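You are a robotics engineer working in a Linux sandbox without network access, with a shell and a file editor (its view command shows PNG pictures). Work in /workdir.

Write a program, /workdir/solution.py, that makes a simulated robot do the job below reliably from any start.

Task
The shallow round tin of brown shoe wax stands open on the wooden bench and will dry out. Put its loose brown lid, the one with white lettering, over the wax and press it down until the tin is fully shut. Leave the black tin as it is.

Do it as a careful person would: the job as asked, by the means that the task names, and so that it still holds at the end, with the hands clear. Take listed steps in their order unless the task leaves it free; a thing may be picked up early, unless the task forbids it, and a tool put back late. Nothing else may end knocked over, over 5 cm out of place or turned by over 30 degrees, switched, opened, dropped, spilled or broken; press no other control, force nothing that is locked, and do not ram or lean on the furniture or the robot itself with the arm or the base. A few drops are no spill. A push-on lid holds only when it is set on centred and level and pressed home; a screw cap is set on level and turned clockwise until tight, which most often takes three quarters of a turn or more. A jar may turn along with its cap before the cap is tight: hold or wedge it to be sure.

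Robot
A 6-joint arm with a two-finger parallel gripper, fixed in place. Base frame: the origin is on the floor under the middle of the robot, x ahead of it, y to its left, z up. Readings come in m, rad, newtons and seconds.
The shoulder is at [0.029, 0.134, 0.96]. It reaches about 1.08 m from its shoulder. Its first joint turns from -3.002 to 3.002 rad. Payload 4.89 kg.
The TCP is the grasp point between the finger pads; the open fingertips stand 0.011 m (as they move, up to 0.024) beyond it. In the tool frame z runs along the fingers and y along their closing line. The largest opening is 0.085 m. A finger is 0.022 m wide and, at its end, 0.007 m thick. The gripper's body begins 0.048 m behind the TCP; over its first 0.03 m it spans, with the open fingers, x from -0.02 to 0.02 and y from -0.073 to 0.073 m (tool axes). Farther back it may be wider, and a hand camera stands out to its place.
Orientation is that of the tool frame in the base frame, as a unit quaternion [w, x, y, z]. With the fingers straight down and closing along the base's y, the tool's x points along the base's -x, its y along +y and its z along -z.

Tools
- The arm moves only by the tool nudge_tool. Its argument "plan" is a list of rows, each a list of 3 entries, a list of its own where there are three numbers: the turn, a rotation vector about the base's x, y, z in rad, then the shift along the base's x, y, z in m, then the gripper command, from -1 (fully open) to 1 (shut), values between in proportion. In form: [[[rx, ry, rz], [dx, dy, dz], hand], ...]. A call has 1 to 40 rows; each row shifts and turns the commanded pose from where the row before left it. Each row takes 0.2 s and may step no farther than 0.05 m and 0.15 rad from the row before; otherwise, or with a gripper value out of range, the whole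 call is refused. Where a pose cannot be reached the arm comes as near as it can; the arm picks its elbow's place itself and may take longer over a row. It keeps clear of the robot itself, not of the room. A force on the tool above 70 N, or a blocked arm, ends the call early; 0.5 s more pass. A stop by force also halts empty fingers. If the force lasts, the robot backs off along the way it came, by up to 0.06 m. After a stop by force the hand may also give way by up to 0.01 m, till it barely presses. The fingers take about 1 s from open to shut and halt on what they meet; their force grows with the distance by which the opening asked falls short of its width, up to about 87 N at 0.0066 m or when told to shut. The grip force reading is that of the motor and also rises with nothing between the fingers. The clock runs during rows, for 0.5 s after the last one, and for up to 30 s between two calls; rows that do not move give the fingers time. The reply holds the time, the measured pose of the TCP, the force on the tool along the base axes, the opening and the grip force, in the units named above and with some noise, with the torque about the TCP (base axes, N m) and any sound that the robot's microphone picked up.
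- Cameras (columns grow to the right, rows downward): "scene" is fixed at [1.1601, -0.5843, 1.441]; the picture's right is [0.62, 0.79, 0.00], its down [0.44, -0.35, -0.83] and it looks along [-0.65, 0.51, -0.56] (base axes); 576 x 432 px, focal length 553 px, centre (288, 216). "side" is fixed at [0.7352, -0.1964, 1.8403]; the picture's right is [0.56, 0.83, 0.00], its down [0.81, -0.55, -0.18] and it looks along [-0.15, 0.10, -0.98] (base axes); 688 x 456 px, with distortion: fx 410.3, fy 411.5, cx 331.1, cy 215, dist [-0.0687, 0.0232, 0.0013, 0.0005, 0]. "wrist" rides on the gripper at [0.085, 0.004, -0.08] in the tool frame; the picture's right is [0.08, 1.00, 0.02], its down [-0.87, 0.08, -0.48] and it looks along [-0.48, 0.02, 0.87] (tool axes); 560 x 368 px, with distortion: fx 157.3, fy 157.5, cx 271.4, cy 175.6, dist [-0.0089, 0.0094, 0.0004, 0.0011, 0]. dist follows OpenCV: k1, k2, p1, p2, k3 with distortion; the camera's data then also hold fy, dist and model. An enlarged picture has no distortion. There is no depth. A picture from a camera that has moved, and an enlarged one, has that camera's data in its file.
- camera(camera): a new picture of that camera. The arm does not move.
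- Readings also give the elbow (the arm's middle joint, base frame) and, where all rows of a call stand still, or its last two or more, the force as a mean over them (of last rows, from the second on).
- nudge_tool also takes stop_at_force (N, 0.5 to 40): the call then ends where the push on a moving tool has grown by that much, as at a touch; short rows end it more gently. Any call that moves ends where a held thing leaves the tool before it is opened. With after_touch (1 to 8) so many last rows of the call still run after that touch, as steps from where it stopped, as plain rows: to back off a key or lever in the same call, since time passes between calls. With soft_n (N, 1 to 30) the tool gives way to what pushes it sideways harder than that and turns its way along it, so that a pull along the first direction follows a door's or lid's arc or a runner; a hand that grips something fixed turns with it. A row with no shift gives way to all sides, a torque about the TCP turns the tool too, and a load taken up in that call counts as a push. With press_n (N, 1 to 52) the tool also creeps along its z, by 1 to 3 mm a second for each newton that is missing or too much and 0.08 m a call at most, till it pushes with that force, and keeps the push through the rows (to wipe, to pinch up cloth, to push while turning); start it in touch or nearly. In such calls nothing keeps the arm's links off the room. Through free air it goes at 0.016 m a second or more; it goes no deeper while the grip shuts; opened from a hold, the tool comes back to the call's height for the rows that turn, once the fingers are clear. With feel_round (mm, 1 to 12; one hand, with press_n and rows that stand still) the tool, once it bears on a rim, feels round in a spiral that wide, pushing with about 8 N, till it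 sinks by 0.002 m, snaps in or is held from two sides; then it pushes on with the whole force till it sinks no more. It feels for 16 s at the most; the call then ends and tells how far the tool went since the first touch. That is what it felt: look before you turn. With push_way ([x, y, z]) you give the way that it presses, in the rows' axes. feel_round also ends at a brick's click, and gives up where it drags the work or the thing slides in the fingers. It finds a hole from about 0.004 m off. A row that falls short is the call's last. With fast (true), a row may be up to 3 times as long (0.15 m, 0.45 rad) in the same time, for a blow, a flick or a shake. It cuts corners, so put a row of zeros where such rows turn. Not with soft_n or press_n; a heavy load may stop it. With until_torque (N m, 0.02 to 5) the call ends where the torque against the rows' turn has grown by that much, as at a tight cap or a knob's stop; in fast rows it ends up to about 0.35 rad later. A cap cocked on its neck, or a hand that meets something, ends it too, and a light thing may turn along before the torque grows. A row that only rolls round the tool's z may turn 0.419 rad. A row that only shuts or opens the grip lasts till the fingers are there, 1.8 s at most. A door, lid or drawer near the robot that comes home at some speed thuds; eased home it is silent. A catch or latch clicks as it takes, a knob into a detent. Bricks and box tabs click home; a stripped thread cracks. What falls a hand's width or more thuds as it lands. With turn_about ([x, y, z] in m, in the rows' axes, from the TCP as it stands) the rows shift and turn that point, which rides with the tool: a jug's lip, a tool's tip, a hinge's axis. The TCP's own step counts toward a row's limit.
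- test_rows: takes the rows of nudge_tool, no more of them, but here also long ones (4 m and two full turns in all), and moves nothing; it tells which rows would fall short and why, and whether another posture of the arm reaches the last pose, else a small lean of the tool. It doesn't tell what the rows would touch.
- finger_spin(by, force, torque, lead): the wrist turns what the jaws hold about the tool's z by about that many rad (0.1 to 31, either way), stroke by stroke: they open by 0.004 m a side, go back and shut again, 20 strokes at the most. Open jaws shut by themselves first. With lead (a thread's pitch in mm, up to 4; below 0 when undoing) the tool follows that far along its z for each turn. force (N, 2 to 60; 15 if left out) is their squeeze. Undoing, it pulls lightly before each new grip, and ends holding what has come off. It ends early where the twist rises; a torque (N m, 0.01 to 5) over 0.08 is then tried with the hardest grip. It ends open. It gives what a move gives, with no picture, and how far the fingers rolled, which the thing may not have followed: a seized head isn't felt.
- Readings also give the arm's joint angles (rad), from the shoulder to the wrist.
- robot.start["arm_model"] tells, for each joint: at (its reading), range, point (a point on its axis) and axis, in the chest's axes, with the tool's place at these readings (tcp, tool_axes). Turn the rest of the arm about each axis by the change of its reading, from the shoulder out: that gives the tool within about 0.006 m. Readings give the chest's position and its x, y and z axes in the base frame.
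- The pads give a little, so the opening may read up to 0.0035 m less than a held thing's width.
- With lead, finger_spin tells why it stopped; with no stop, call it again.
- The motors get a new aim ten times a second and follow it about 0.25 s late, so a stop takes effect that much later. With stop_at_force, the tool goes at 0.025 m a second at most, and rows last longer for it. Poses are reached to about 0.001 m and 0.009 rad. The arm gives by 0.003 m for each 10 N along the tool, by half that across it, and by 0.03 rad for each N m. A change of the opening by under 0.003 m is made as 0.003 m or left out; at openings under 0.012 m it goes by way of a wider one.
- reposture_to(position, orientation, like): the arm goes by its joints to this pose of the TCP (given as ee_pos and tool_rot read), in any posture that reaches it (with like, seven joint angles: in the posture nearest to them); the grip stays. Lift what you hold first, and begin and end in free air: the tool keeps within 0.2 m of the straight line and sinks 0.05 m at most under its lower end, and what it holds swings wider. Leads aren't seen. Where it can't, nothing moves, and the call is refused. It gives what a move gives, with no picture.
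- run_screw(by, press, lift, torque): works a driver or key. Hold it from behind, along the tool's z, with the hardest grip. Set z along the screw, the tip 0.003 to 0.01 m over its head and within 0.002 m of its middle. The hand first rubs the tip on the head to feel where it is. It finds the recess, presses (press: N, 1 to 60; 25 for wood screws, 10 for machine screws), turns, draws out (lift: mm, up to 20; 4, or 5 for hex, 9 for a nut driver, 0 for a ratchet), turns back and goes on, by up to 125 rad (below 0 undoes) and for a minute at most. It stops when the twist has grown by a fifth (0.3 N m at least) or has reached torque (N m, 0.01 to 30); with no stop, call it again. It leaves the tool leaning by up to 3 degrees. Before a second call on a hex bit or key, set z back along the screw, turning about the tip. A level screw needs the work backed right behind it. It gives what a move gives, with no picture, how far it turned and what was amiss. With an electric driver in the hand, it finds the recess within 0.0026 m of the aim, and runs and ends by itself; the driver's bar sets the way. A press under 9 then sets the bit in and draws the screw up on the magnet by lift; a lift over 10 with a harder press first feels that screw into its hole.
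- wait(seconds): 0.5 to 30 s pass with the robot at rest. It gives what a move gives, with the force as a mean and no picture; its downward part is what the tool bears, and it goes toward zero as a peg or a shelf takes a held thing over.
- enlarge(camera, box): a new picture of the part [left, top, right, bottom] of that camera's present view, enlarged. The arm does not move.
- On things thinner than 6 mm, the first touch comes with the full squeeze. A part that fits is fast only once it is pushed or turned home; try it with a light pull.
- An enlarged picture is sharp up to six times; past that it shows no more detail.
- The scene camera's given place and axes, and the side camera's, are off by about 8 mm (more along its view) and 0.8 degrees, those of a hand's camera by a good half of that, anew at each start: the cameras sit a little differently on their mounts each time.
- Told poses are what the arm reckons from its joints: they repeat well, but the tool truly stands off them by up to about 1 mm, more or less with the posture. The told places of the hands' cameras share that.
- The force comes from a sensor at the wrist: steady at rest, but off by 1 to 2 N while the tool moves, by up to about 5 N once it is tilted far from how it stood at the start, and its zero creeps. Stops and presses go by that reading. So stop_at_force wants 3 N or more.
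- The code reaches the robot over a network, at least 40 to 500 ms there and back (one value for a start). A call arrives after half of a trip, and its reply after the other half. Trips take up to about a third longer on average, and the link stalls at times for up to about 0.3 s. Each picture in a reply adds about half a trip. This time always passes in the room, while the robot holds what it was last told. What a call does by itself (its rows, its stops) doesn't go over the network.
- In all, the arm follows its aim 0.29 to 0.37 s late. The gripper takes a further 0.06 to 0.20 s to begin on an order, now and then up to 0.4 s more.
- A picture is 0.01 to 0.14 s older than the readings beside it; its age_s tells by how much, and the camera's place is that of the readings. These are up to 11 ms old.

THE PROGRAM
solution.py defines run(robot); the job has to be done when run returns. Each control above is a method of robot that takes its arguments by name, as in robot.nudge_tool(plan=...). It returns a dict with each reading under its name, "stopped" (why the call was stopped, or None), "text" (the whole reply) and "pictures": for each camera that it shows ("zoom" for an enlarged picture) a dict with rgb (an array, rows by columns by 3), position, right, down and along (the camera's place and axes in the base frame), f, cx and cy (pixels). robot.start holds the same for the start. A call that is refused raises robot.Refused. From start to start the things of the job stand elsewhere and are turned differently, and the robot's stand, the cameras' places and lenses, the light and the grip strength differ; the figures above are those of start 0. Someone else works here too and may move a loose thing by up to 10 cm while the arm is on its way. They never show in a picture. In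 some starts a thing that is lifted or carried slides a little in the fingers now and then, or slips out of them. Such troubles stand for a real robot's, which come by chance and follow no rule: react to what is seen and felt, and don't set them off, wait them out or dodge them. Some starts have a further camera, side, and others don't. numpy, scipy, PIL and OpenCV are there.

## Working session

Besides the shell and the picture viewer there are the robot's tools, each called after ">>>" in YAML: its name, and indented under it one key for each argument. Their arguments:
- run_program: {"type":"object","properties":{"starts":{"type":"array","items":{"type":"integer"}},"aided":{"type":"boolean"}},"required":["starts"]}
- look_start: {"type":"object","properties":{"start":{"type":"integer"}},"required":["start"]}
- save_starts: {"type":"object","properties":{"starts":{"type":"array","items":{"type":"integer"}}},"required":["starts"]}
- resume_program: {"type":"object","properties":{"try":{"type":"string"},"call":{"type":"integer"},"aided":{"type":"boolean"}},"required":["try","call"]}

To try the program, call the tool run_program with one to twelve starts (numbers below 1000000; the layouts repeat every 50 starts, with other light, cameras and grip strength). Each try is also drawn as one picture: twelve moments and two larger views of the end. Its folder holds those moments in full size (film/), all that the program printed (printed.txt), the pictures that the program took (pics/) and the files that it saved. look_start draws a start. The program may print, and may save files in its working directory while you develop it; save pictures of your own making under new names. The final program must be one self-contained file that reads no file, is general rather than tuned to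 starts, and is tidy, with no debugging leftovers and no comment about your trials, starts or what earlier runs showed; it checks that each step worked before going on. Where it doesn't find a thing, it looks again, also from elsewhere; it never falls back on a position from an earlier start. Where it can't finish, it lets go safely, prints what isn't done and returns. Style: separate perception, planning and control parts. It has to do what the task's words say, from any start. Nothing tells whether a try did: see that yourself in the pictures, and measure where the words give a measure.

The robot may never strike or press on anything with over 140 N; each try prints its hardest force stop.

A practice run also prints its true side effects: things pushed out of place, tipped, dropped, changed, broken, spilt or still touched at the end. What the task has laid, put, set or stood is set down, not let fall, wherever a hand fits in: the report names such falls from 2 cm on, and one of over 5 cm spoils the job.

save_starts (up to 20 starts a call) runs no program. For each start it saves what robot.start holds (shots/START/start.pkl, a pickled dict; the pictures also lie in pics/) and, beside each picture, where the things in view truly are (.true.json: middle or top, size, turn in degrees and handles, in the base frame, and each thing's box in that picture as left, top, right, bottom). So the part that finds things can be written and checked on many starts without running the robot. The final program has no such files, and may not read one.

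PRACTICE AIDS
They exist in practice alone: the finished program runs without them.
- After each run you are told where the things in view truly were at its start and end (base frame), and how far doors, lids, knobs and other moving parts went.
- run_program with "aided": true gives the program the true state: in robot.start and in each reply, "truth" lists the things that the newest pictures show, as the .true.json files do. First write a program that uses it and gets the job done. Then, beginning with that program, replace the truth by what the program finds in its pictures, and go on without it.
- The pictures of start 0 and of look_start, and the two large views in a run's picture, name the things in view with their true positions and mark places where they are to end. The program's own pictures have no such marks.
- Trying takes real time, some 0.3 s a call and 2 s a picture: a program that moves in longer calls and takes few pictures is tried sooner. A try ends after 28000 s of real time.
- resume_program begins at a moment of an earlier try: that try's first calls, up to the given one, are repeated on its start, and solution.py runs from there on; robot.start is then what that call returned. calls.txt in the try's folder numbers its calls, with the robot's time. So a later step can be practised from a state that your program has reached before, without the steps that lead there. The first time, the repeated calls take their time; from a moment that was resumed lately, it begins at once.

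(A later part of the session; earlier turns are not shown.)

```bash
cd /workdir && sed -n 330,660p dev/core.py
```

```text
        discs, others = {}, []
        for place in [p for p in places if 0.4 < np.hypot(*p[:2]) < 1.2][:5]:
            disc = self.examine(place, camera)
            if disc:
                discs[disc.kind] = disc
            else:
                others.append(place)
            if len(discs) == 2 and others:
                break
        if camera == "wrist":
            self.rounds = others
        return discs, others

    def look_round_for(self, kind):
        """Tries one camera after another until the thing is seen, without moving the arm."""
        for camera in ("wrist", *self.fixed):
            if kind in self.survey(camera)[0]:
                return

    def calibrate(self, outlines):
        """Corrects the hand camera from views of the lid lying on the bench."""
        error, radius, misfit = fit_camera_error(outlines)
        if misfit > 0.6 or np.linalg.norm(error[:3]) > 0.02:
            raise Setback("the views of the lid do not agree")
        self.error, self.radius, self.calibrated = error, radius, True
        lid = fit_disc(outlines[-1], error, radius)
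        if lid:
            self.seen[LID] = lid
            self.level = lid.centre[2] - LID_HEIGHT + TIN_HEIGHT


# ---------------------------------------------------------------------------------------------------
# Planning
# ---------------------------------------------------------------------------------------------------

LEANS = np.radians(np.arange(0, 51, 2.5))
SPINS = np.arange(0.0, 5.65, 0.14)  # turns of the hand that the wrist allows
FINGER_ROOM = 0.052  # wanted from a finger's outer corners to the middle of a neighbouring tin

# Places in the tool frame at which things are viewed. Only a slanting view tells which way a disc tilts.
CLOSE_VIEW = (0.015, 0.0, 0.08)
SLANTING_VIEW = (0.015, 0.095, 0.08)
SEARCH_VIEW = (0.01, 0.0, 0.13)

# Calibration views: the hand's spin, its least lean, and the lid's place in the tool frame.
CALIBRATION_VIEWS = (
    (2.9, 0.0, (0.01, 0.0, 0.11)),
    (1.45, 0.0, (0.02, 0.04, 0.10)),
    (0.0, 0.0, (0.02, -0.07, 0.13)),
    (0.0, 0.0, (0.035, 0.06, 0.07)),
    (0.0, 0.6, (0.015, 0.0, 0.07)),
)


@dataclass(frozen=True)
class Pose:
    """A pose of the tool with its fingers downward.

    `heading` is the direction of the camera's side of the hand, not wrapped, so that moves stay within
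    the wrist's range. `lean` is a horizontal vector: where the fingers lean, and by how many rad.
    """
    position: np.ndarray
    heading: float
    lean: np.ndarray

    @property
    def rotation(self):
        upright = Rotation.from_euler("xz", [np.pi, self.heading])
        return Rotation.from_rotvec(np.cross(self.lean, UP)) * upright

    def shifted(self, shift):
        return replace(self, position=self.position + shift)

    def raised_to(self, height):
        """This pose, lifted if it is lower than `height`."""
        return self.shifted(max(0.0, height - self.position[2]) * UP)

    def placing(self, tool_point, target):
        """This orientation, with a point of the tool frame at `target`."""
        return replace(self, position=target - self.rotation.apply(tool_point))


def rim_point(lean):
    """The tool point that belongs at the middle of the lid's underside when the lid is taken.

    A leaning hand reaches lowest with the near corners of its pads, so the grip moves toward them.
    """
    from_corner = min(FINGER_HALF_WIDTH, 0.0015 / max(np.sin(lean), 1e-6))
    down = np.array([-np.sin(lean), 0.0, np.cos(lean)])
    return [from_corner - FINGER_HALF_WIDTH, 0.0, TIP_ON_LID] + down * (from_corner * np.sin(lean) + 0.001)


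class Planner:
    """Chooses reachable poses. The camera is kept on the far side, clear of the bench when the hand leans."""

    def __init__(self, start, wrist_view):
        self.wrist_view = wrist_view
        model = start["arm_model"]
        base, shoulder, _, elbow, wrist, swivel, flange = np.array(model["point"])
        axes = np.array(model["axis"])
        self.base = base + start["chest position"]
        self.span = sum(np.linalg.norm(np.cross(link, axes[1])) for link in (elbow - shoulder, wrist - elbow))
        self.side_offset = (swivel - base) @ axes[1]
        self.wrist_length = abs((flange - swivel) @ axes[5])
        self.hand_length = abs((model["tcp"] - swivel) @ axes[6])
        self.spin = 0.0

    def change_side(self):
        """Makes later views and grasps come from another side."""
        self.spin = (self.spin + 0.8) % 2.0

    def reaches(self, pose, margin=0.012):
        """Whether the elbow is still bent at this pose."""
        along = pose.rotation.apply(UP)
        wrist = pose.position - self.hand_length * along - self.base
        swing = np.arctan2(wrist[1], wrist[0]) - np.arcsin(min(1.0, self.side_offset / np.hypot(*wrist[:2])))
        sideways = direction(swing + np.pi / 2)
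        outward = np.cross(along, sideways)
        wrist = wrist - self.wrist_length * outward / np.linalg.norm(outward) - self.side_offset * sideways
        return np.linalg.norm(wrist) < self.span - margin

    def first_reachable(self, poses):
        for margin in (0.012, 0.003):
            for pose in poses:
                if self.reaches(pose, margin):
                    return pose
        raise Setback("the place is out of the arm's reach")

    def hand_at(self, place, lean, spin=0.0):
        """The hand at `place`, leaning about its closing line, which so stays level."""
        heading = course(self.base, place) + 0.2 + spin
        return Pose(place, heading, lean * direction(heading))

    def viewing(self, place, spin=0.0, least_lean=0.0, tool_point=CLOSE_VIEW):
        """A pose from which the hand camera sees `place` past the fingers."""
        poses = []
        for lean in LEANS[LEANS >= least_lean]:
            outward = self.hand_at(place, lean)
            pose = replace(outward, heading=outward.heading + spin + self.spin).placing(tool_point, place)
            poses.append(pose.raised_to(place[2] + 0.055))
        return self.first_reachable(poses)

    def lookouts(self, level):
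        """Poses drawn back from the bench, from which the hand camera looks out over it."""
        places = [np.r_[self.base[:2], level + 0.25] + 0.52 * direction(b) for b in (-0.7, -0.1, 0.5)]
        return [self.hand_at(place, 0.75) for place in places]

    @staticmethod
    def room(pose, neighbours):
        """How much of the wanted room the open fingers have."""
        corners = pose.position + pose.rotation.apply(
            [[x, y, 0.0] for x in (-FINGER_HALF_WIDTH, FINGER_HALF_WIDTH) for y in (-0.051, 0.051)])
        return min([FINGER_ROOM] + [apart(c, n) for c in corners for n in neighbours])

    def holds(self, place, lean, margin):
        """The reachable poses of one lean round a lid standing at `place`."""
        poses = [self.hand_at(place, lean, spin).placing(rim_point(lean), place) for spin in SPINS]
        return [pose for pose in poses if self.reaches(pose.shifted(0.03 * UP), margin)]

    def holding(self, place, lean, neighbours, heading, margin):
        """The hold with most room for the fingers that is nearest to `heading`, or None."""
        return max(self.holds(place, lean, margin), default=None,
                   key=lambda pose: self.room(pose, neighbours) - 0.0005 * abs(pose.heading - heading))

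    def grasp(self, lid, tin, others):
        """The most upright grasp of the lid with which it can also be set level on the tin."""
        underside = lid.centre - LID_HEIGHT * UP
        neighbours = others if lid.centre[2] > tin.centre[2] else [tin.centre, *others]
        heading = course(self.base, underside) + self.spin
        for margin, room in ((0.012, 0.049), (0.004, 0.041)):
            for lean in LEANS:
                take = self.holding(underside, lean, neighbours, heading, margin)
                put = take and self.holding(tin.centre, lean, others, take.heading, margin)
                if put and min(self.room(take, neighbours), self.room(put, others)) >= room:
                    return take
        raise Setback("no grasp of the lid is within reach and leaves the fingers room")

    def beside(self, hand, place, neighbours, toward, least_angle):
        """The hand turned as for setting the lid on at `place`, but aside, where its camera sees all the wax.

        It keeps `toward` a known spot of the bench, so that a lid that slips out does not fall off the edge.
        """
        lean = np.linalg.norm(hand.lean)
        holds = [hold.raised_to(hand.position[2]) for hold in self.holds(place, lean, 0.003)]
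        room = max((self.room(hold, neighbours) for hold in holds), default=0.0)
        options = []
        for hold in [hold for hold in holds if self.room(hold, neighbours) > room - 0.002]:
            view = self.wrist_view(hold)
            turn = (1 + 10 * lean) * abs(hold.heading - hand.heading)
            for way in hold.heading + np.linspace(least_angle, 2 * np.pi - least_angle, 36):
                shift = 0.105 * direction(way)
                shown = view.shows(view.circle(place - shift, 0.042)).mean()
                options.append((turn - 20 * shown - 40 * np.cos(way - course(place, toward)), hold.shifted(shift)))
        for _, pose in sorted(options, key=lambda option: option[0]):
            if self.reaches(pose, 0.005):
                return pose
        raise Setback("the tin is out of reach with this grasp")

    def fingertips(self, *places):
        """Poses of one orientation with the lowest part of the shut fingertips at each of the places."""
        farthest = max(places, key=lambda p: apart(p, self.base))
        pose = self.first_reachable(
            [self.hand_at(farthest, lean).placing([-0.01 if lean else 0.0, 0.0, TIP_SHUT], farthest + 0.02 * UP)
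             for lean in LEANS if lean == 0 or lean > 0.15])
        return [pose.shifted(place - farthest - 0.02 * UP) for place in places]


# ---------------------------------------------------------------------------------------------------
# Control
# ---------------------------------------------------------------------------------------------------

ROUNDS = 15
MOST_ROWS = 40
TURN_TOLERANCE = 0.05  # rad
SIDEWAYS_GIVE = 0.00015  # m of the arm for each N
CARRY_HEIGHT = 0.03  # of the lid's underside over the bench: just above a shut tin
SQUEEZE = 0.01  # by which the opening asked falls short of the lid's width
TOUCH_FORCE = 4.5
LIGHT_PUSH, FIRM_PUSH, HARDEST_PUSH = 3.0, 20.0, 54.0  # N
LEAST_SINKING = 0.0006  # m by which a loose lid goes down when it snaps home
WIDEST_GAP = 0.0009  # m that may be measured between the wax and a lid that is home
STILL = (np.zeros(3), np.zeros(3))


class Arm:
    """Moves the tool and keeps its latest readings."""

    def __init__(self, robot):
        self.robot = robot
        self.reading = robot.start
        self.hand = -1.0
        self.snapped = False
        self.strain = np.zeros(3)  # how far the commanded pose was shifted under load
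        camera_side = self.rotation.apply([1.0, 0.0, 0.0])
        self.aim = Pose(self.position, np.arctan2(camera_side[1], camera_side[0]) % (2 * np.pi), np.zeros(3))

    @property
    def position(self):
        return np.array(self.reading["ee_pos"])

    @property
    def rotation(self):
        w, x, y, z = self.reading["tool_rot"]
        return Rotation.from_quat([x, y, z, w])

    @property
    def pose(self):
        return replace(self.aim, position=self.position)

    @property
    def force(self):
        return np.array(self.reading["ft_force"])

    def turned_from(self, pose):
        return (pose.rotation.inv() * self.rotation).magnitude()

    def send(self, steps, **options):
        """Runs (turn, shift) steps; tells why they were stopped, or None."""
        plan = [[[float(v) for v in turn], [float(v) for v in shift], self.hand] for turn, shift in steps]
        for first in range(0, len(plan), MOST_ROWS):
            self.reading = self.robot.nudge_tool(plan=plan[first:first + MOST_ROWS], **options)
            self.snapped |= "snap" in str(self.reading.get("heard", ""))
            if self.reading["stopped"]:
                break
        return self.reading["stopped"]

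    def step(self, shift, rows):
        """Shifts the commanded pose by so much in each row, which against a thing changes the push on it."""
        return self.send([(np.zeros(3), shift)] * rows)

    def travel(self, goal, step=0.04, **options):
        """Goes straight toward a pose; tells why it was stopped, or None. It may also fall short."""
        start = self.pose
        shift, spin, lean = goal.position - start.position, goal.heading - start.heading, goal.lean - start.lean
        lag = (start.rotation.inv() * self.rotation).as_rotvec()
        angle = abs(spin) + np.linalg.norm(lean) + np.linalg.norm(lag)
        count = 1 + int(max(np.linalg.norm(shift) / step, angle / 0.11))
        way = [Pose(start.position + shift * t, start.heading + spin * t, start.lean + lean * t)
               for t in np.linspace(0, 1, count + 1)]
        turns = [pose.rotation * Rotation.from_rotvec(lag * (1 - i / count)) for i, pose in enumerate(way)]
        steps = [((b * a.inv()).as_rotvec(), shift / count) for a, b in zip(turns, turns[1:])]
        stopped = self.send(steps + [STILL], **options)
        self.aim = goal if self.turned_from(goal) < TURN_TOLERANCE else min(way, key=self.turned_from)
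        return stopped

    def move(self, goal, step=0.04, within=0.003):
        """Goes to a pose through free air, and makes up for what it falls short."""
        for _ in range(3):
            stopped = self.travel(goal, step)
            if stopped:
                raise Setback(f"a move was cut short ({stopped})")
            miss = np.linalg.norm(goal.position - self.position)
            if miss < within:
                break
        if miss > 0.004 or self.turned_from(goal) > TURN_TOLERANCE:
            raise Setback("the arm does not get to its aim")

    def rise_to(self, height):
        if self.position[2] < height - 0.003:
            self.move(self.pose.raised_to(height))

    def feel_down(self, goal):
        """Goes slowly down to a pose; tells whether it touched something on the way."""
        return self.travel(goal, 0.003, stop_at_force=TOUCH_FORCE) is not None

    def bear_down(self, lowest, force, rows):
        """Builds up a push down toward a point, no more than firm after a snap; tells whether it met anything.

        The push never slackens on the way, since a lid that snaps under a fading push catches short of home.
        Under load, each step also steers back the arm's sideways stray, which would drag the lid off centre.
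        """
        unloaded = self.force
        self.strain = np.zeros(3)
        for _ in range(22):
            push = self.force - unloaded
            if push[2] > (min(force, FIRM_PUSH) if self.snapped else force):
                break
            shift = -0.001 * rows * UP
            if push[2] > LIGHT_PUSH:
                shift -= 0.5 * (self.position - lowest - SIDEWAYS_GIVE * push) * [1, 1, 0]
                self.strain += shift
            if self.step(shift / rows, rows) or self.position[2] < lowest[2]:
                break
        return self.position[2] >= lowest[2]

    def ease_off(self):
        """Takes a push back the way it was built up, and goes on up until the tool comes free."""
        height = self.position[2]
        self.step(-self.strain / 4, rows=4)
        for _ in range(4):
            if self.position[2] > height + 0.003:
```

```bash
cd /workdir && sed -n 660,970p dev/core.py; cat dev/wrap.py; cat dev/tr.py; cat dev/sum.sh
```

```text
            if self.position[2] > height + 0.003:
                return
            self.step(0.006 * UP, rows=2)

    def set_opening(self, opening):
        self.hand = float(np.clip(1 - 2 * opening / FULL_OPENING, -1, 1))
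        self.send([STILL] * 2)


class Job:
    """Looks at how things stand, does the step that is due and checks it, until the tin is shut."""

    def __init__(self, robot):
        self.refused = robot.Refused
        self.arm = Arm(robot)
        self.eyes = Eyes(robot, self.arm)
        self.planner = Planner(robot.start, self.eyes.wrist_view)
        self.lay_at = None  # where the lid last lay on the bench
        self.taken_at = None  # the pose of the grasp while the fingers are closed on the lid
        self.in_hand = None  # the middle of the held lid's top, in the tool frame
        self.reseated = False
        self.shut_below = np.inf  # the height that the lid's top must be under to count as home

    def run(self):
        """Returns None once the tin is shut, or else what went wrong last."""
        problem = "the lid does not stay centred on the tin"
        for _ in range(ROUNDS):
            try:
                if self.advance():
                    return None
            except (Setback, ValueError, self.refused) as setback:
                if str(setback) == problem:
                    self.planner.change_side()
                problem = str(setback)
                self.let_go()
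        return problem

    def advance(self):
        """Does the next part of the job; tells whether the tin is shut."""
        if not self.eyes.calibrated:
            self.calibrate()
        lid, tin = self.look()
        if lid.tilt > LEVEL:
            self.push_flat(lid)
            return False
        if not (self.arm.snapped and self.in_place(lid, tin)):
            self.pick_up(lid, tin)
            tin = self.carry_to_tin()
            self.set_on(tin)
            lid = self.locate(LID)
            self.check_seat(lid, tin)
        self.press_home(lid, tin)
        return True

    def in_place(self, lid, tin):
        """Whether the lid lies level and centred on the tin. After the snap, the tin goes where the lid goes."""
        return covers(lid, tin, np.inf if self.arm.snapped else CENTRED)

    def check_seat(self, lid, tin):
        """Checks that the lid is fit to be pressed, and notes how low it then has to go.

        A centred lid rides on the rim until it snaps. If it seems to have sunk without a snap, the tin may
        have shifted unseen under it, so it is set on once more.
        """
        if not self.in_place(lid, tin):
            raise Setback("the lid does not lie centred and level on the tin")
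        home = tin.centre[2] + LID_HEIGHT + WIDEST_GAP
        if lid.centre[2] < home and not (self.arm.snapped or self.reseated):
            self.reseated = True
            raise Setback("the lid does not ride on the tin's rim")
        self.shut_below = max(lid.centre[2] - LEAST_SINKING, home)

    # Looking

    def go_over(self, pose):
        """Goes to a pose above the things without sweeping across the bench."""
        self.arm.rise_to(min(pose.position[2], self.eyes.level + 0.05))
        self.arm.move(pose)

    def vantages(self, kind, spin):
        """Poses from which the hand camera may find the thing, the likeliest first."""
        def over(place, lean=0.0):
            place = np.r_[place[:2], self.eyes.level]
            try:
                yield self.planner.viewing(place, spin, lean, SEARCH_VIEW)
            except Setback:
                return

        if kind in self.eyes.seen:
            yield from over(self.eyes.seen[kind].centre)
        for lookout in self.planner.lookouts(self.eyes.level):
            unknown = []
            for camera in self.eyes.fixed:
                discs, others = self.eyes.survey(camera)
                unknown += [p for p in others[:2] if all(apart(p, q) > 0.06 for q in unknown)]
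                if kind in discs:
                    yield from over(discs[kind].centre)
                    yield from over(discs[kind].centre, 0.5)
            for place in unknown:
                yield from over(place)
            yield lookout

    def search(self, kind, spin=0.0):
        for pose in self.vantages(kind, spin):
            self.go_over(pose)
            discs, _ = self.eyes.survey("wrist")
            if kind in discs:
                return discs[kind]
        raise Setback(f"the brown {kind} is not to be seen")

    def locate(self, kind, tool_point=CLOSE_VIEW):
        """Measures a thing from close by, and searches for it if it is not where it was last seen."""
        disc = self.eyes.seen.get(kind)
        for least_lean in (0.0, 0.0, 0.5):
            place = (disc or self.search(kind)).centre
            self.go_over(self.planner.viewing(place, 0.0, least_lean, tool_point))
            disc = self.eyes.measure(kind, place)
            if disc:
                return disc
        raise Setback(f"the brown {kind} cannot be measured")

    def look(self):
        """The lid and the tin as they are now; a tin that is hidden under the lid is taken as last seen."""
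        lid = self.locate(LID)
        raised = lid.centre[2] > self.eyes.level - 0.004
        if raised or lid.tilt > LEVEL:
            lid = self.locate(LID, SLANTING_VIEW)
        else:
            self.lay_at = lid.centre
        discs, _ = self.eyes.survey("wrist")
        if TIN in discs:
            return lid, discs[TIN]
        if raised:
            if TIN not in self.eyes.seen or apart(self.eyes.seen[TIN].centre, lid.centre) > LID_WIDTH:
                self.eyes.seen[TIN] = Disc(TIN, np.r_[lid.centre[:2], self.eyes.level], UP)
            return lid, self.eyes.seen[TIN]
        tin = self.locate(TIN)
        return self.locate(LID), tin

    def calibrate(self):
        """Views the lid from several sides to learn how the hand camera truly sits."""
        place = self.search(LID, spin=CALIBRATION_VIEWS[0][0]).centre
        outlines = []
        for spin, lean, tool_point in CALIBRATION_VIEWS:
            for more in (0.0, 0.25):
                self.go_over(self.planner.viewing(place, spin + 2 * more, lean + more, tool_point))
                outline = self.eyes.outline(place)
                if outline and outline.kind == LID:
                    outlines.append(outline)
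                    break
            else:
                raise Setback("the lid was lost from view")
        self.eyes.calibrate(outlines)
        self.lay_at = place

    # Handling the lid

    @property
    def lid_width(self):
        return LID_WIDTH * self.eyes.radius / DISC_RADIUS

    def grips_lid(self):
        reading = self.arm.reading
        return abs(reading["opening"] - self.lid_width) < 0.004 and reading["grip_force"] > 5

    def held_lid(self):
        """Measures the lid in the fingers."""
        place = self.arm.position + self.arm.rotation.apply(self.in_hand)
        lid = self.eyes.measure(LID, place) if self.grips_lid() else None
        if lid is None or np.linalg.norm(lid.centre - place) > 0.02:
            raise Setback("the lid is not in the fingers")
        self.in_hand = self.arm.rotation.inv().apply(lid.centre - self.arm.position)
        return lid

    def push_flat(self, lid):
        """Pushes a lid that leans on a tin downhill by its raised edge, till it lies on the bench."""
        arm = self.arm
        middle = np.r_[lid.centre[:2], self.eyes.level + 0.003]
        downhill = direction(course(UP, lid.normal))
        begin, end = self.planner.fingertips(middle - (LID_WIDTH / 2 + 0.025) * downhill, middle)
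        arm.set_opening(0.0)
        self.go_over(begin.shifted(0.04 * UP))
        if arm.feel_down(begin):
            higher = (arm.position[2] - begin.position[2] + 0.003) * UP
            arm.move(begin.shifted(higher))
            end = end.shifted(higher)
        if arm.travel(end, 0.004, stop_at_force=2 * TOUCH_FORCE):
            raise Setback("the leaning lid cannot be pushed flat")
        arm.move(end.shifted(0.025 * UP))
        arm.set_opening(FULL_OPENING)

    def pick_up(self, lid, tin):
        """Takes the lid by its rim and lifts it just clear of the tins."""
        arm = self.arm
        grasp = self.planner.grasp(lid, tin, self.eyes.others)
        self.go_over(grasp.shifted(CARRY_HEIGHT * UP))
        again = self.eyes.measure(LID, lid.centre)
        if again is None or np.linalg.norm(again.centre - lid.centre) > 0.004:
            raise Setback("the lid is not seen where it lay")
        grasp, lid = grasp.shifted(again.centre - lid.centre), again
        arm.move(grasp.shifted((LID_HEIGHT + 0.002) * UP), 0.02, within=0.0015)
        if lid.centre[2] < tin.centre[2]:
            grasp = self.grasp_by_touch(grasp)
        elif arm.feel_down(grasp):
            raise Setback("the fingers met something beside the lid")
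        self.taken_at = grasp
        arm.set_opening(self.lid_width - SQUEEZE)
        if not self.grips_lid():
            raise Setback("the fingers missed the lid")
        self.in_hand = arm.rotation.inv().apply(lid.centre - arm.position)
        arm.snapped = False
        underside = lid.centre[2] - LID_HEIGHT - (tin.centre[2] - TIN_HEIGHT)
        arm.move(grasp.shifted(max(CARRY_HEIGHT - underside, 0.008) * UP), 0.012)
        self.held_lid()

    def grasp_by_touch(self, grasp):
        """Touches the bench round the lid, and backs off by what the fingertips advance in closing."""
        gap = (TIP_ON_LID - TIP_OPEN) * np.cos(np.linalg.norm(grasp.lean)) + 0.001
        touched = self.arm.feel_down(grasp.shifted(-(gap + 0.006) * UP))
        miss = self.arm.position[2] + gap - grasp.position[2]
        if not touched or abs(miss) > 0.0045:
            raise Setback("the fingers did not come down on the bench round the lid")
        grasp = grasp.shifted(miss * UP)
        self.arm.move(grasp, within=0.0015)
        return grasp

    def carry_to_tin(self):
        """Brings the lid next to the tin and measures the tin from there, until two views of it agree."""
        for least_angle in (1.55, 1.7, 1.85, 2.0, 1.7):
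            place = np.r_[self.eyes.seen[TIN].centre[:2], self.eyes.level]
            self.arm.move(self.planner.beside(self.arm.pose, place, self.eyes.others, self.lay_at, least_angle), 0.03)
            tin = self.eyes.measure(TIN, place)
            if tin is None:
                self.eyes.look_round_for(TIN)
            self.held_lid()
            if tin and apart(tin.centre, place) < 0.0012:
                tin.centre[:2] = (tin.centre[:2] + place[:2]) / 2
                return tin
        raise Setback("the tin is not where it was")

    def over_tin(self, lid, tin, gap):
        """The pose that holds the lid level and centred, `gap` above the wax."""
        if lid.tilt > 0.3:
            raise Setback("the lid has swung in the fingers")
        pose = replace(self.arm.pose, lean=self.arm.pose.lean + lid.normal * [1, 1, 0])
        return self.planner.first_reachable([pose.placing(self.in_hand, tin.centre + (LID_HEIGHT + gap) * UP)])

    def set_on(self, tin):
        """Lowers the lid till it rests on the tin, and lets go of it there."""
        arm = self.arm
        arm.move(self.over_tin(self.eyes.seen[LID], tin, CARRY_HEIGHT - TIN_HEIGHT), 0.03)
        lid = self.held_lid()
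        for allowed in (0.001, 0.0012, CENTRED):
            pose = self.over_tin(lid, tin, 0.004)
            arm.move(pose, 0.01, within=0.0015)
            touched = arm.bear_down(pose.position - 0.009 * UP, LIGHT_PUSH, rows=1)
            arm.step(0.001 * UP, rows=2)  # till it barely presses
            lid = self.held_lid()
            if not touched or abs(lid.centre[2] - LID_HEIGHT - tin.centre[2]) > 0.0055:
                raise Setback("the lid did not come to rest on the tin")
            if arm.snapped or apart(lid.centre, tin.centre) < allowed:
                self.release()
                return
        raise Setback("the lid cannot be centred on the tin")

    def release(self):
        self.arm.set_opening(FULL_OPENING)
        self.taken_at = None

    def press_home(self, lid, tin):
        """Presses on the lid's middle, and checks that it has both snapped on and gone down."""
        arm = self.arm
        above, = self.planner.fingertips(lid.centre + 0.008 * UP)
        arm.set_opening(0.0)
        arm.move(above, 0.02, within=0.0015)
        met = arm.bear_down(above.position - 0.014 * UP, HARDEST_PUSH, rows=3)
        arm.ease_off()
        if not met:
            raise Setback("the fingers did not meet the lid")
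        arm.move(above.shifted(0.01 * UP))
        arm.set_opening(FULL_OPENING)
        if not arm.snapped:
            raise Setback("the lid did not snap on")
        shut = self.locate(LID)
        if not self.in_place(shut, tin) or shut.centre[2] > self.shut_below:
            raise Setback("the lid did not go fully home")

    def let_go(self):
        """Sets the lid back down if it is held, opens the fingers and lifts them clear."""
        arm = self.arm
        if self.taken_at and self.grips_lid():
            arm.travel(arm.pose.raised_to(self.eyes.level + CARRY_HEIGHT), 0.012)
            arm.travel(self.taken_at.raised_to(arm.position[2]), 0.03)
            if self.grips_lid():
                arm.feel_down(self.taken_at.shifted(-0.02 * UP))
        self.release()
        arm.travel(arm.pose.raised_to(self.eyes.level + 0.05))


def run(robot):
    problem = Job(robot).run()
    print(f"Not done: the brown tin is not shut, as {problem}." if problem else "The brown tin is shut.")


# ======== development wrapper ========
import pickle as _pk, sys as _sys, traceback as _tb
_run = run
_out = []
def _p(*a): _out.append(' '.join(str(x) for x in a))
def _mm(v): return '(' + ' '.join('%.1f' % (1000 * x) for x in v) + ')'
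def _who():
    f = _sys._getframe(2); n = []
    while f:
        if isinstance(f.f_locals.get('self'), Job): n.append(f.f_code.co_name)
        f = f.f_back
    return '/'.join(x for x in n[::-1] if x not in ('run', 'advance', 'go_over') and x[0] != '_')
class _Rob:
    def __init__(s, r): s.r = r; s.start = r.start; s.Refused = r.Refused; s.log = [('start', {}, r.start)]
    def __getattr__(s, n):
        def call(**k):
            try: r = getattr(s.r, n)(**k)
            except s.Refused as e: _p('!! REFUSED', n, e); raise
            s.log.append((n, k, r))
            if 'ee_pos' in r:
                _p('  m', r['time_s'], _who(), _mm(r['ee_pos']), 'F', r['ft_force'], 'o', r['opening'], r['grip_force'], 'el', r['joint angles'][3], k.get('press_n', ''), (r['stopped'] or '')[:60], 'HEARD ' + str(r['heard']) if 'heard' in r else '')
            elif 'heard' in r['text']: _p('HEARD in', n, r['text'])
            return r
        return call
_ex = Eyes.examine
def _examine(self, place, camera='wrist'):
    d = _ex(self, place, camera)
    _p(' see', len(self.robot.log) - 1, _who(), camera, _mm(place), '->', d and (d.kind, _mm(d.centre), round(d.tilt, 3), 'tool', _mm(self.arm.rotation.inv().apply(d.centre - self.arm.position))))
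    return d
Eyes.examine = _examine
_td = trace_disc; _traces = []
def trace_disc(picture, guess):
    o = _td(picture, guess); _traces.append((picture, guess, o and o.kind, _who())); return o
_fc = fit_camera_error
def fit_camera_error(o):
    r = _fc(o); _p('* CAL', _mm(r[0]), 'r %.2f misfit %.2f' % (r[1] * 1000, r[2])); return r
_gr = Planner.grasp
def _grasp(self, lid, *a):
    g = _gr(self, lid, *a); _p('* GRASP lean %.1f spin %.2f' % (np.degrees(np.linalg.norm(g.lean)), g.heading - course(self.base, lid.centre) - 0.2)); return g
Planner.grasp = _grasp
_si = Setback.__init__
def _sinit(self, *a): _si(self, *a); _p('!! SETBACK', _who(), str(a[0])[:90])
Setback.__init__ = _sinit
def _hook(rob): pass
def run(robot):
    rob = _Rob(robot); _hook(rob)
    try: _run(rob)
    except Exception: _p('!! CRASH', _tb.format_exc()); print('CRASH'); raise
    finally:
        open('trace.txt', 'w').write('\n'.join(_out) + '\n'); _pk.dump((rob.log, _traces), open('log.pkl', 'wb'))
_bs = Planner.beside
def _beside(self, hand, place, n, toward, la):
    import time; t = time.process_time()
    p = _bs(self, hand, place, n, toward, la); v = self.wrist_view(p)
    _p('* BESIDE shown %.2f off %.2f turn %.2f t %.2f' % (v.shows(v.circle(place, 0.038)).mean(), (course(place, p.position) - course(place, toward) + np.pi) % (2 * np.pi) - np.pi, p.heading - hand.heading, time.process_time() - t)); return p
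Planner.beside = _beside
import pickle,sys,numpy as np
for d in sys.argv[1:]:
    log,_=pickle.load(open(d+'/log.pkl','rb')); print(d); out=[]
    for i,(n,k,r) in enumerate(log):
        if 'ee_pos' in r: ee=np.array(r['ee_pos']); F=r['ft_force'][2]; o=r['opening']
        t=r.get('truth')
        if t and i>len(log)-42:
            s=' '.join('%s %s'%(x['name'][-3:],np.round(1000*np.array(x['centre']),1)) for x in t if 'wax' in x.get('name','') and np.hypot(*(np.array(x['centre'])-ee)[:2])<0.115)
            if not out or s!=out[-1]: out.append(s); print('  ',i,n[:3],F,o,s)
for d in "$@"; do echo -n "${d##*start}: "; grep -h -E '^\*|^!!|HEARD' $d/trace.txt | sed -E 's/^  m ([0-9.]+) ([a-z_\/]+) .* el [0-9.]+ ([0-9]*) .*HEARD/\2 \3/; s/^\* CAL \([^)]*\)/CAL/; s/^\* //; s/SETBACK //; s/stopped in row//; s/ spin 0.00//' | cut -c1-110 | tr '\n' ';'; echo; done
```

```bash
cd /workdir && ls runs | tail -8; for d in runs/055_start248 runs/047_start227 runs/047_start14 runs/048_start22; do echo $d; grep -E 'set_on' $d/trace.txt | cut -c1-190; done; python3 dev/tr.py runs/047_start14 runs/048_start22
```

```text
058_start442
058_start444
058_start445
058_start447
058_start448
058_start449
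059_start422
060_start422
runs/055_start248
  m 42.4 set_on (704.1 -588.0 918.7) F [0.5, -0.3, 0.0] o 0.0763 31.4 el 0.742   
 see 38 set_on/held_lid wrist (706.3 -588.1 910.8) -> ('lid', '(706.2 -588.1 910.9)', 0.0, 'tool', '(1.1 0.0 8.0)')
  m 43.9 set_on (705.1 -588.7 908.2) F [0.2, 0.1, 0.6] o 0.0763 31.0 el 0.752   
  m 44.8 set_on (704.9 -588.7 907.1) F [0.1, -0.4, 0.7] o 0.0763 31.4 el 0.754   
  m 45.7 set_on (705.0 -588.7 906.3) F [0.2, -0.3, 0.6] o 0.0763 31.8 el 0.756   
  m 46.7 set_on (704.9 -588.7 904.9) F [0.6, 0.3, 0.4] o 0.0763 31.2 el 0.756   
  m 47.6 set_on (704.9 -588.7 904.9) F [0.5, 0.1, 0.6] o 0.0763 31.4 el 0.757   
  m 48.6 set_on (704.8 -588.3 904.5) F [0.0, 0.0, 2.1] o 0.0763 31.5 el 0.757   
  m 49.5 set_on (704.7 -588.0 904.4) F [0.3, 0.7, 5.1] o 0.0763 32.0 el 0.756   
  m 50.6 set_on (704.5 -587.3 904.4) F [0.1, 1.2, 2.6] o 0.0763 31.2 el 0.761   
 see 47 set_on/held_lid wrist (706.6 -587.4 896.6) -> ('lid', '(706.6 -587.4 896.5)', 0.0, 'tool', '(1.1 0.0 8.2)')
  m 52.3 set_on/release (705.4 -587.8 904.3) F [0.2, 0.2, 0.8] o 0.0853 0.2 el 0.759   
  m 79.7 set_on (722.4 -571.5 918.2) F [0.2, -0.7, -0.6] o 0.0769 26.6 el 0.51   
 see 71 set_on/held_lid wrist (722.0 -571.2 911.1) -> ('lid', '(722.1 -571.1 911.1)', 0.0, 'tool', '(0.4 0.3 7.1)')
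  m 81.2 set_on (722.2 -571.6 908.0) F [0.2, 0.8, 0.0] o 0.0769 26.6 el 0.534   
  m 82.2 set_on (722.2 -571.4 907.0) F [-0.2, 0.6, 0.0] o 0.0769 26.3 el 0.536   
  m 83.1 set_on (722.4 -571.3 905.9) F [-0.1, 0.3, 0.0] o 0.0769 26.1 el 0.538   
  m 84.0 set_on (722.5 -571.5 904.9) F [-0.2, 0.0, -0.4] o 0.0769 26.6 el 0.541   
  m 85.0 set_on (722.4 -571.3 904.3) F [-0.1, -0.1, 0.8] o 0.0769 26.5 el 0.541   
  m 85.9 set_on (722.3 -571.4 904.3) F [0.2, -0.6, 2.5] o 0.0769 26.2 el 0.541   
  m 86.9 set_on (722.3 -571.3 904.3) F [0.1, -0.3, 4.4] o 0.0769 26.4 el 0.541   
  m 88.0 set_on (722.2 -571.2 904.3) F [0.0, -0.3, 1.1] o 0.0769 26.3 el 0.543   
 see 80 set_on/held_lid wrist (721.9 -570.8 897.2) -> ('lid', '(721.9 -570.8 897.4)', 0.0, 'tool', '(0.3 0.3 6.9)')
  m 89.7 set_on/release (722.2 -571.2 904.3) F [-0.1, -0.3, 0.1] o 0.0853 0.1 el 0.543   
  m 176.7 set_on (695.5 -557.9 918.4) F [0.8, -0.5, -0.2] o 0.076 31.1 el 0.742   
 see 149 set_on/held_lid wrist (694.9 -557.8 911.8) -> ('lid', '(695.0 -558.0 911.5)', 0.0, 'tool', '(0.5 -0.1 6.9)')
  m 178.2 set_on (696.4 -558.8 909.1) F [0.8, 0.2, 0.3] o 0.076 31.2 el 0.749   
  m 179.2 set_on (696.6 -558.8 907.4) F [0.6, 0.7, 0.4] o 0.076 31.9 el 0.75   
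  m 180.1 set_on (696.5 -558.8 906.1) F [0.5, 0.4, 0.6] o 0.076 31.5 el 0.752   
  m 181.0 set_on (696.3 -558.9 905.2) F [0.8, -0.2, 0.4] o 0.076 32.2 el 0.754   
  m 182.0 set_on (696.4 -558.7 904.3) F [0.4, -0.3, 0.5] o 0.076 31.4 el 0.756   
  m 182.9 set_on (696.4 -558.7 904.3) F [0.5, -0.4, 2.4] o 0.076 31.5 el 0.754   
  m 183.8 set_on (696.4 -558.7 904.2) F [0.6, 0.1, 4.6] o 0.076 31.8 el 0.754   
  m 185.0 set_on (696.4 -558.7 904.3) F [0.4, -0.3, 1.0] o 0.076 31.3 el 0.754   
 see 158 set_on/held_lid wrist (695.9 -558.8 897.4) -> ('lid', '(696.0 -558.5 897.9)', 0.0, 'tool', '(0.4 0.2 6.4)')
  m 186.7 set_on/release (696.4 -558.6 904.3) F [0.7, -0.2, 0.4] o 0.0849 0.1 el 0.756   
  m 343.3 set_on (702.4 -544.2 918.3) F [-0.6, 0.2, -0.5] o 0.0763 31.2 el 0.766   
 see 303 set_on/held_lid wrist (702.7 -544.1 911.6) -> ('lid', '(702.5 -544.2 912.0)', 0.0, 'tool', '(-0.1 0.1 6.3)')
  m 345.4 set_on (701.3 -544.7 914.3) F [1.0, 0.0, 1.4] o 0.0651 0.4 el 0.777  stopped in row 3: the held thing left the tool; the commande 
!! SETBACK set_on a move was cut short (stopped in row 3: the held thing left the tool; the commanded pose i
  m 377.8 set_on (710.7 -531.6 920.5) F [0.8, -0.3, -0.5] o 0.0769 26.0 el 0.78   
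 see 328 set_on/held_lid wrist (710.6 -531.6 912.6) -> ('lid', '(710.9 -531.3 912.5)', 0.0, 'tool', '(-0.0 0.3 8.0)')
  m 379.5 set_on (710.6 -532.5 908.8) F [0.4, 0.7, 0.8] o 0.0769 26.0 el 0.785   
  m 380.5 set_on (710.6 -532.4 907.6) F [0.7, 0.6, 0.6] o 0.0769 26.1 el 0.787   
  m 381.4 set_on (710.5 -532.6 906.5) F [0.5, 0.9, 0.5] o 0.0769 26.7 el 0.789   
  m 382.3 set_on (710.5 -532.6 905.9) F [-0.1, 1.4, 0.9] o 0.0769 26.8 el 0.791   
  m 383.3 set_on (710.5 -532.6 905.8) F [0.1, 1.1, 2.5] o 0.0769 26.2 el 0.791   
  m 384.2 set_on (710.5 -532.6 905.7) F [0.0, 1.1, 4.6] o 0.0769 26.3 el 0.791   
  m 385.4 set_on (710.0 -533.2 906.0) F [0.5, 1.3, 1.1] o 0.0769 26.2 el 0.789   
 see 336 set_on/held_lid wrist (710.1 -532.9 898.0) -> ('lid', '(709.8 -533.1 898.0)', 0.0, 'tool', '(0.2 0.0 8.0)')
  m 386.9 set_on (711.7 -532.1 909.6) F [0.5, -0.1, 0.2] o 0.0769 26.5 el 0.78   
  m 387.8 set_on (711.7 -532.1 908.4) F [0.1, 0.4, 0.1] o 0.0769 26.2 el 0.782   
  m 388.7 set_on (711.7 -532.1 907.8) F [-0.3, 0.1, -0.2] o 0.0769 26.1 el 0.784   
  m 389.7 set_on (711.8 -532.1 906.2) F [0.0, 0.2, -0.2] o 0.0769 25.9 el 0.785   
  m 390.6 set_on (711.8 -532.0 905.8) F [0.6, 0.4, 0.8] o 0.0769 26.0 el 0.785   
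  m 391.6 set_on (711.8 -532.0 905.7) F [0.4, 0.3, 2.0] o 0.0769 26.0 el 0.785   
  m 392.5 set_on (711.8 -532.0 905.7) F [0.2, 0.3, 4.2] o 0.0769 26.1 el 0.785   
  m 393.6 set_on (711.8 -531.9 905.9) F [0.6, 0.4, 0.8] o 0.0769 26.4 el 0.785   
 see 345 set_on/held_lid wrist (711.6 -531.8 897.9) -> ('lid', '(711.4 -531.8 897.9)', 0.0, 'tool', '(0.4 -0.1 8.0)')
  m 395.3 set_on/release (711.8 -531.9 905.8) F [0.4, 0.1, -0.2] o 0.0853 0.1 el 0.787   
  m 458.4 set_on (709.6 -512.8 919.2) F [0.3, 0.1, 0.7] o 0.0769 26.6 el 0.852   
 see 393 set_on/held_lid wrist (708.6 -512.3 911.8) -> ('lid', '(709.2 -512.0 911.8)', 0.0, 'tool', '(0.8 0.5 7.4)')
  m 460.1 set_on (710.0 -513.6 908.3) F [0.1, 0.1, -0.3] o 0.0769 26.7 el 0.864   
  m 461.0 set_on (710.0 -513.4 907.4) F [-0.3, 0.3, 0.4] o 0.0769 26.5 el 0.866   
  m 462.0 set_on (710.2 -513.4 906.3) F [0.5, 0.8, 0.7] o 0.0769 26.7 el 0.867   
  m 462.9 set_on (710.1 -513.5 905.5) F [0.2, 0.4, 0.7] o 0.0769 26.7 el 0.867   
  m 463.8 set_on (710.1 -513.5 905.4) F [0.5, 0.1, 2.5] o 0.0769 26.9 el 0.866   
  m 464.8 set_on (710.0 -513.5 905.3) F [0.3, 0.0, 4.8] o 0.0769 26.7 el 0.867   
  m 465.9 set_on (710.0 -513.4 905.4) F [0.5, 0.4, 1.4] o 0.0769 26.9 el 0.869   
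 see 401 set_on/held_lid wrist (709.6 -512.6 898.0) -> ('lid', '(709.7 -513.0 897.8)', 0.0, 'tool', '(0.5 0.2 7.6)')
  m 467.8 set_on/release (710.0 -513.4 905.4) F [0.2, 0.3, 0.5] o 0.0853 0.0 el 0.869   
runs/047_start227
  m 40.2 set_on (788.2 -41.1 923.2) F [-0.1, -0.4, -0.2] o 0.0769 58.1 el 1.299   
 see 37 set_on/held_lid wrist (788.3 -40.8 915.5) -> ('lid', '(787.9 -41.0 915.9)', 0.0, 'tool', '(-0.2 -0.1 7.3)')
  m 42.0 set_on (787.7 -40.5 912.9) F [-0.2, -0.2, -0.1] o 0.0769 57.4 el 1.321   
  m 42.9 set_on (787.6 -40.4 911.8) F [0.0, -0.1, 0.4] o 0.0769 57.5 el 1.323   
  m 43.8 set_on (787.6 -40.4 911.3) F [0.0, 0.1, 0.9] o 0.0769 57.8 el 1.323   
  m 44.8 set_on (787.8 -40.4 911.3) F [-0.1, 0.0, 2.7] o 0.0769 58.4 el 1.323   
  m 45.7 set_on (787.9 -40.5 911.3) F [-0.3, 0.0, 4.7] o 0.0769 57.4 el 1.323   
  m 46.9 set_on (787.9 -40.5 911.4) F [-0.1, 0.1, 0.6] o 0.0769 58.1 el 1.323   
 see 44 set_on/held_lid wrist (787.7 -40.4 904.1) -> ('lid', '(787.9 -40.0 903.7)', 0.0, 'tool', '(0.1 -0.5 7.7)')
  m 48.7 set_on/release (787.9 -40.5 911.4) F [-0.3, 0.0, 0.2] o 0.0853 0.0 el 1.323   
runs/047_start14
  m 56.9 set_on (953.3 -358.0 930.6) F [-0.3, 0.5, 0.6] o 0.0763 47.0 el 0.469   
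 see 37 set_on/held_lid wrist (952.5 -357.6 920.6) -> ('lid', '(952.7 -357.3 920.7)', 0.0, 'tool', '(-4.0 -0.6 9.1)')
  m 59.3 set_on (952.4 -357.9 921.2) F [0.4, 1.4, 0.4] o 0.0763 47.3 el 0.501   
  m 60.6 set_on (953.1 -357.8 920.0) F [0.3, 1.2, 0.6] o 0.0763 46.3 el 0.494   
  m 61.9 set_on (953.2 -357.8 919.5) F [-0.3, 0.7, 1.0] o 0.0763 47.3 el 0.497   
  m 63.1 set_on (953.2 -357.9 919.4) F [-0.2, 0.7, 2.5] o 0.0763 47.0 el 0.499   
  m 64.4 set_on (953.1 -357.9 919.3) F [-0.3, 0.8, 4.4] o 0.0763 46.7 el 0.501   
  m 65.9 set_on (953.0 -357.8 919.4) F [-0.1, 0.7, 1.6] o 0.0763 47.0 el 0.497   
 see 44 set_on/held_lid wrist (952.4 -357.1 909.5) -> ('lid', '(952.6 -357.6 909.4)', 0.0, 'tool', '(-3.8 -0.1 9.2)')
  m 68.7 set_on/release (953.1 -357.9 919.4) F [-0.5, 0.6, 0.5] o 0.0851 0.1 el 0.497   
runs/048_start22
  m 40.2 set_on (749.8 438.0 926.3) F [-0.6, -0.3, -0.1] o 0.0768 49.0 el 0.897   
 see 40 set_on/held_lid wrist (750.1 438.5 917.9) -> ('lid', '(750.0 439.0 918.6)', 0.0, 'tool', '(0.9 -0.6 7.7)')
  m 41.8 set_on (751.0 438.3 915.5) F [-0.2, 0.3, -0.2] o 0.0768 49.4 el 0.909   
  m 42.7 set_on (750.7 438.3 914.3) F [-0.2, 0.1, 0.2] o 0.0768 48.9 el 0.911   
  m 43.5 set_on (750.9 438.2 913.2) F [-0.4, -0.1, 0.1] o 0.0768 49.1 el 0.911   
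  m 44.4 set_on (750.9 438.2 912.7) F [-0.6, -0.1, 0.9] o 0.0768 48.4 el 0.913   
  m 45.2 set_on (751.0 438.2 912.7) F [-0.7, -0.1, 2.4] o 0.0768 48.9 el 0.913   
  m 46.1 set_on (750.9 438.3 912.7) F [-0.8, 0.0, 4.2] o 0.0768 49.1 el 0.913   
  m 47.2 set_on (750.9 438.3 912.7) F [-0.7, 0.1, 2.8] o 0.0768 49.1 el 0.913   
 see 48 set_on/held_lid wrist (751.1 439.3 905.0) -> ('lid', '(751.1 439.0 905.1)', 0.0, 'tool', '(0.7 -0.4 7.6)')
  m 48.9 set_on/release (750.8 438.1 912.2) F [-0.3, -0.2, 0.3] o 0.0851 0.2 el 0.915   
runs/047_start14
   27 nud 0.6 0.0851 lid [ 822. -345.  888.]
   31 nud 0.1 0.0763 lid [ 823. -345.  916.]
   33 nud 0.4 0.0763 tin [ 950. -358.  892.] lid [ 847. -344.  917.]
   36 nud 0.6 0.0763 tin [ 950. -358.  892.] lid [ 953. -358.  917.]
   37 enl 0.6 0.0763 tin [ 950. -358.  892.] lid [ 952. -358.  917.]
   38 nud 0.4 0.0763 tin [ 952. -359.  892.] lid [ 951. -359.  908.]
   39 nud 0.6 0.0763 tin [ 952. -358.  892.] lid [ 952. -358.  906.]
   40 nud 1.0 0.0763 tin [ 952. -359.  892.] lid [ 952. -358.  906.]
   56 nud 14.2 0.0 tin [ 952. -359.  892.] lid [ 952. -359.  906.]
   58 nud 23.0 0.0 tin [ 952. -359.  892.] lid [ 952. -359.  905.]
   60 nud 31.3 0.0 tin [ 952. -359.  892.] lid [ 953. -359.  905.]
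   61 nud 34.2 0.0 tin [ 952. -359.  892.] lid [ 952. -359.  904.]
   63 nud 0.3 0.0 tin [ 952. -358.  892.] lid [ 952. -358.  904.]
runs/048_start22
   28 nud 0.3 0.0851 lid [654. 336. 884.]
   34 nud -0.3 0.0768 lid [655. 337. 912.]
   36 nud -0.5 0.0768 tin [751. 439. 888.] lid [679. 364. 913.]
   39 nud -0.1 0.0768 tin [751. 439. 888.] lid [751. 439. 915.]
   41 nud -0.2 0.0768 tin [751. 439. 888.] lid [752. 439. 904.]
   42 nud 0.2 0.0768 tin [752. 439. 888.] lid [752. 439. 903.]
   43 nud 0.1 0.0768 tin [752. 439. 888.] lid [752. 439. 902.]
   59 nud 12.5 0.0 tin [752. 439. 888.] lid [752. 439. 901.]
   61 nud 23.1 0.0 tin [752. 439. 888.] lid [752. 440. 901.]
   62 nud 26.5 0.0 tin [752. 439. 888.] lid [752. 439. 900.]
```

```bash
cd /workdir && python3 dev/tr.py runs/055_start248 runs/047_start227 runs/047_start48 runs/047_start224 runs/059_start422 2>&1 | cut -c1-120; ls runs/059_start422 runs/058_start422; cat runs/058_start422/calls.txt | sed -n 30,70p | cut -c1-200
```

```text
runs/055_start248
   387 enl 0.0 0.0769 lid [ 677. -632.  905.]
   389 nud 0.1 0.0769 tin [ 709. -513.  880.] lid [ 677. -613.  905.]
   392 nud 0.7 0.0769 tin [ 709. -513.  880.] lid [ 709. -512.  906.]
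   394 nud -0.3 0.0769 tin [ 708. -510.  880.] lid [ 710. -513.  895.]
   395 nud 0.4 0.0769 tin [ 708. -510.  880.] lid [ 710. -513.  894.]
   396 nud 0.7 0.0769 tin [ 708. -510.  880.] lid [ 710. -513.  893.]
   397 nud 0.7 0.0769 tin [ 708. -510.  880.] lid [ 710. -513.  892.]
   417 nud 37.5 0.0 tin [ 708. -510.  880.] lid [ 711. -513.  892.]
   422 nud 6.6 0.0 tin [ 708. -510.  880.] lid [ 710. -512.  892.]
runs/047_start227
   29 nud -0.1 0.0853 lid [ 835. -202.  882.]
   31 nud -0.6 0.0769 lid [ 835. -202.  910.]
   33 nud -0.2 0.0769 tin [787. -41. 886.] lid [ 818. -140.  910.]
   36 nud -0.2 0.0769 tin [787. -41. 886.] lid [788. -41. 911.]
   38 nud -0.1 0.0769 tin [786. -41. 886.] lid [788. -40. 901.]
   39 nud 0.4 0.0769 tin [786. -41. 886.] lid [788. -40. 900.]
   42 nud 4.7 0.0769 tin [786. -41. 886.] lid [788. -40. 899.]
   43 nud 0.6 0.0769 tin [786. -41. 886.] lid [788. -40. 900.]
   45 nud 0.2 0.0853 tin [786. -41. 886.] lid [788. -40. 899.]
   55 nud 14.0 0.0 tin [786. -41. 886.] lid [789. -40. 899.]
   58 nud 27.0 0.0 tin [786. -41. 886.] lid [789. -40. 898.]
   60 nud 38.7 0.0 tin [786. -41. 886.] lid [790. -40. 898.]
   61 nud 44.4 0.0 tin [786. -41. 886.] lid [790. -41. 898.]
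   64 nud 6.5 0.0 tin [786. -41. 886.] lid [789. -41. 898.]
   65 nud -0.3 0.0 tin [786. -42. 886.] lid [789. -41. 898.]
runs/047_start48
   33 nud -0.2 0.0764 lid [ 711. -649.  905.]
   35 nud 0.2 0.0764 tin [ 708. -514.  880.] lid [ 706. -618.  905.]
   38 nud 0.4 0.0764 tin [ 708. -514.  880.] lid [ 709. -514.  906.]
   40 nud 0.5 0.0764 tin [ 708. -513.  880.] lid [ 710. -515.  895.]
   41 nud 0.4 0.0764 tin [ 708. -513.  880.] lid [ 710. -515.  894.]
   44 nud 4.7 0.0764 tin [ 708. -513.  880.] lid [ 710. -515.  893.]
   45 nud 1.5 0.0764 tin [ 708. -513.  880.] lid [ 710. -515.  894.]
   56 nud 6.1 0.0 tin [ 708. -513.  880.] lid [ 710. -515.  893.]
   57 nud 8.8 0.0 tin [ 708. -513.  880.] lid [ 711. -515.  892.]
   58 nud 12.8 0.0 tin [ 708. -513.  880.] lid [ 710. -515.  892.]
   59 nud 18.4 0.0 tin [ 708. -513.  880.] lid [ 711. -515.  892.]
   60 nud 23.2 0.0 tin [ 708. -513.  880.] lid [ 710. -515.  892.]
   65 nud 49.1 0.0 tin [ 708. -513.  880.] lid [ 711. -516.  892.]
   67 nud 59.7 0.0 tin [ 708. -513.  880.] lid [ 710. -516.  891.]
   68 nud 4.7 0.0 tin [ 708. -513.  880.] lid [ 710. -515.  892.]
runs/047_start224
   30 nud 1.1 0.0764 lid [ 781. -355.  890.]
   31 nud -0.4 0.0764 lid [ 781. -356.  918.]
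   33 nud 0.6 0.0764 tin [ 860. -244.  894.] lid [ 799. -329.  918.]
   36 nud 0.0 0.076 tin [ 860. -244.  894.] lid [ 863. -244.  914.]
   38 nud 0.1 0.076 tin [ 862. -245.  894.] lid [ 862. -245.  909.]
   39 nud 0.3 0.076 tin [ 862. -245.  894.] lid [ 862. -245.  908.]
   40 nud 0.7 0.076 tin [ 862. -245.  894.] lid [ 862. -245.  907.]
   45 nud 0.0 0.076 tin [ 862. -244.  894.] lid [ 863. -244.  908.]
   47 nud 1.7 0.076 tin [ 862. -244.  894.] lid [ 863. -244.  907.]
   61 nud 9.6 0.0 tin [ 862. -244.  894.] lid [ 862. -244.  906.]
Traceback (most recent call last):
  File "/workdir/dev/tr.py", line 3, in <module>
    log,_=pickle.load(open(d+'/log.pkl','rb')); print(d); out=[]
                      ~~~~^^^^^^^^^^^^^^^^^^^
FileNotFoundError: [Errno 2] No such file or directory: 'runs/059_start422/log.pkl'
runs/059_start422:
calls.txt
film
film.png
pics
printed.txt
solution.pyls: cannot access 'runs/058_start422': No such file or directory
cat: runs/058_start422/calls.txt: No such file or directory
```

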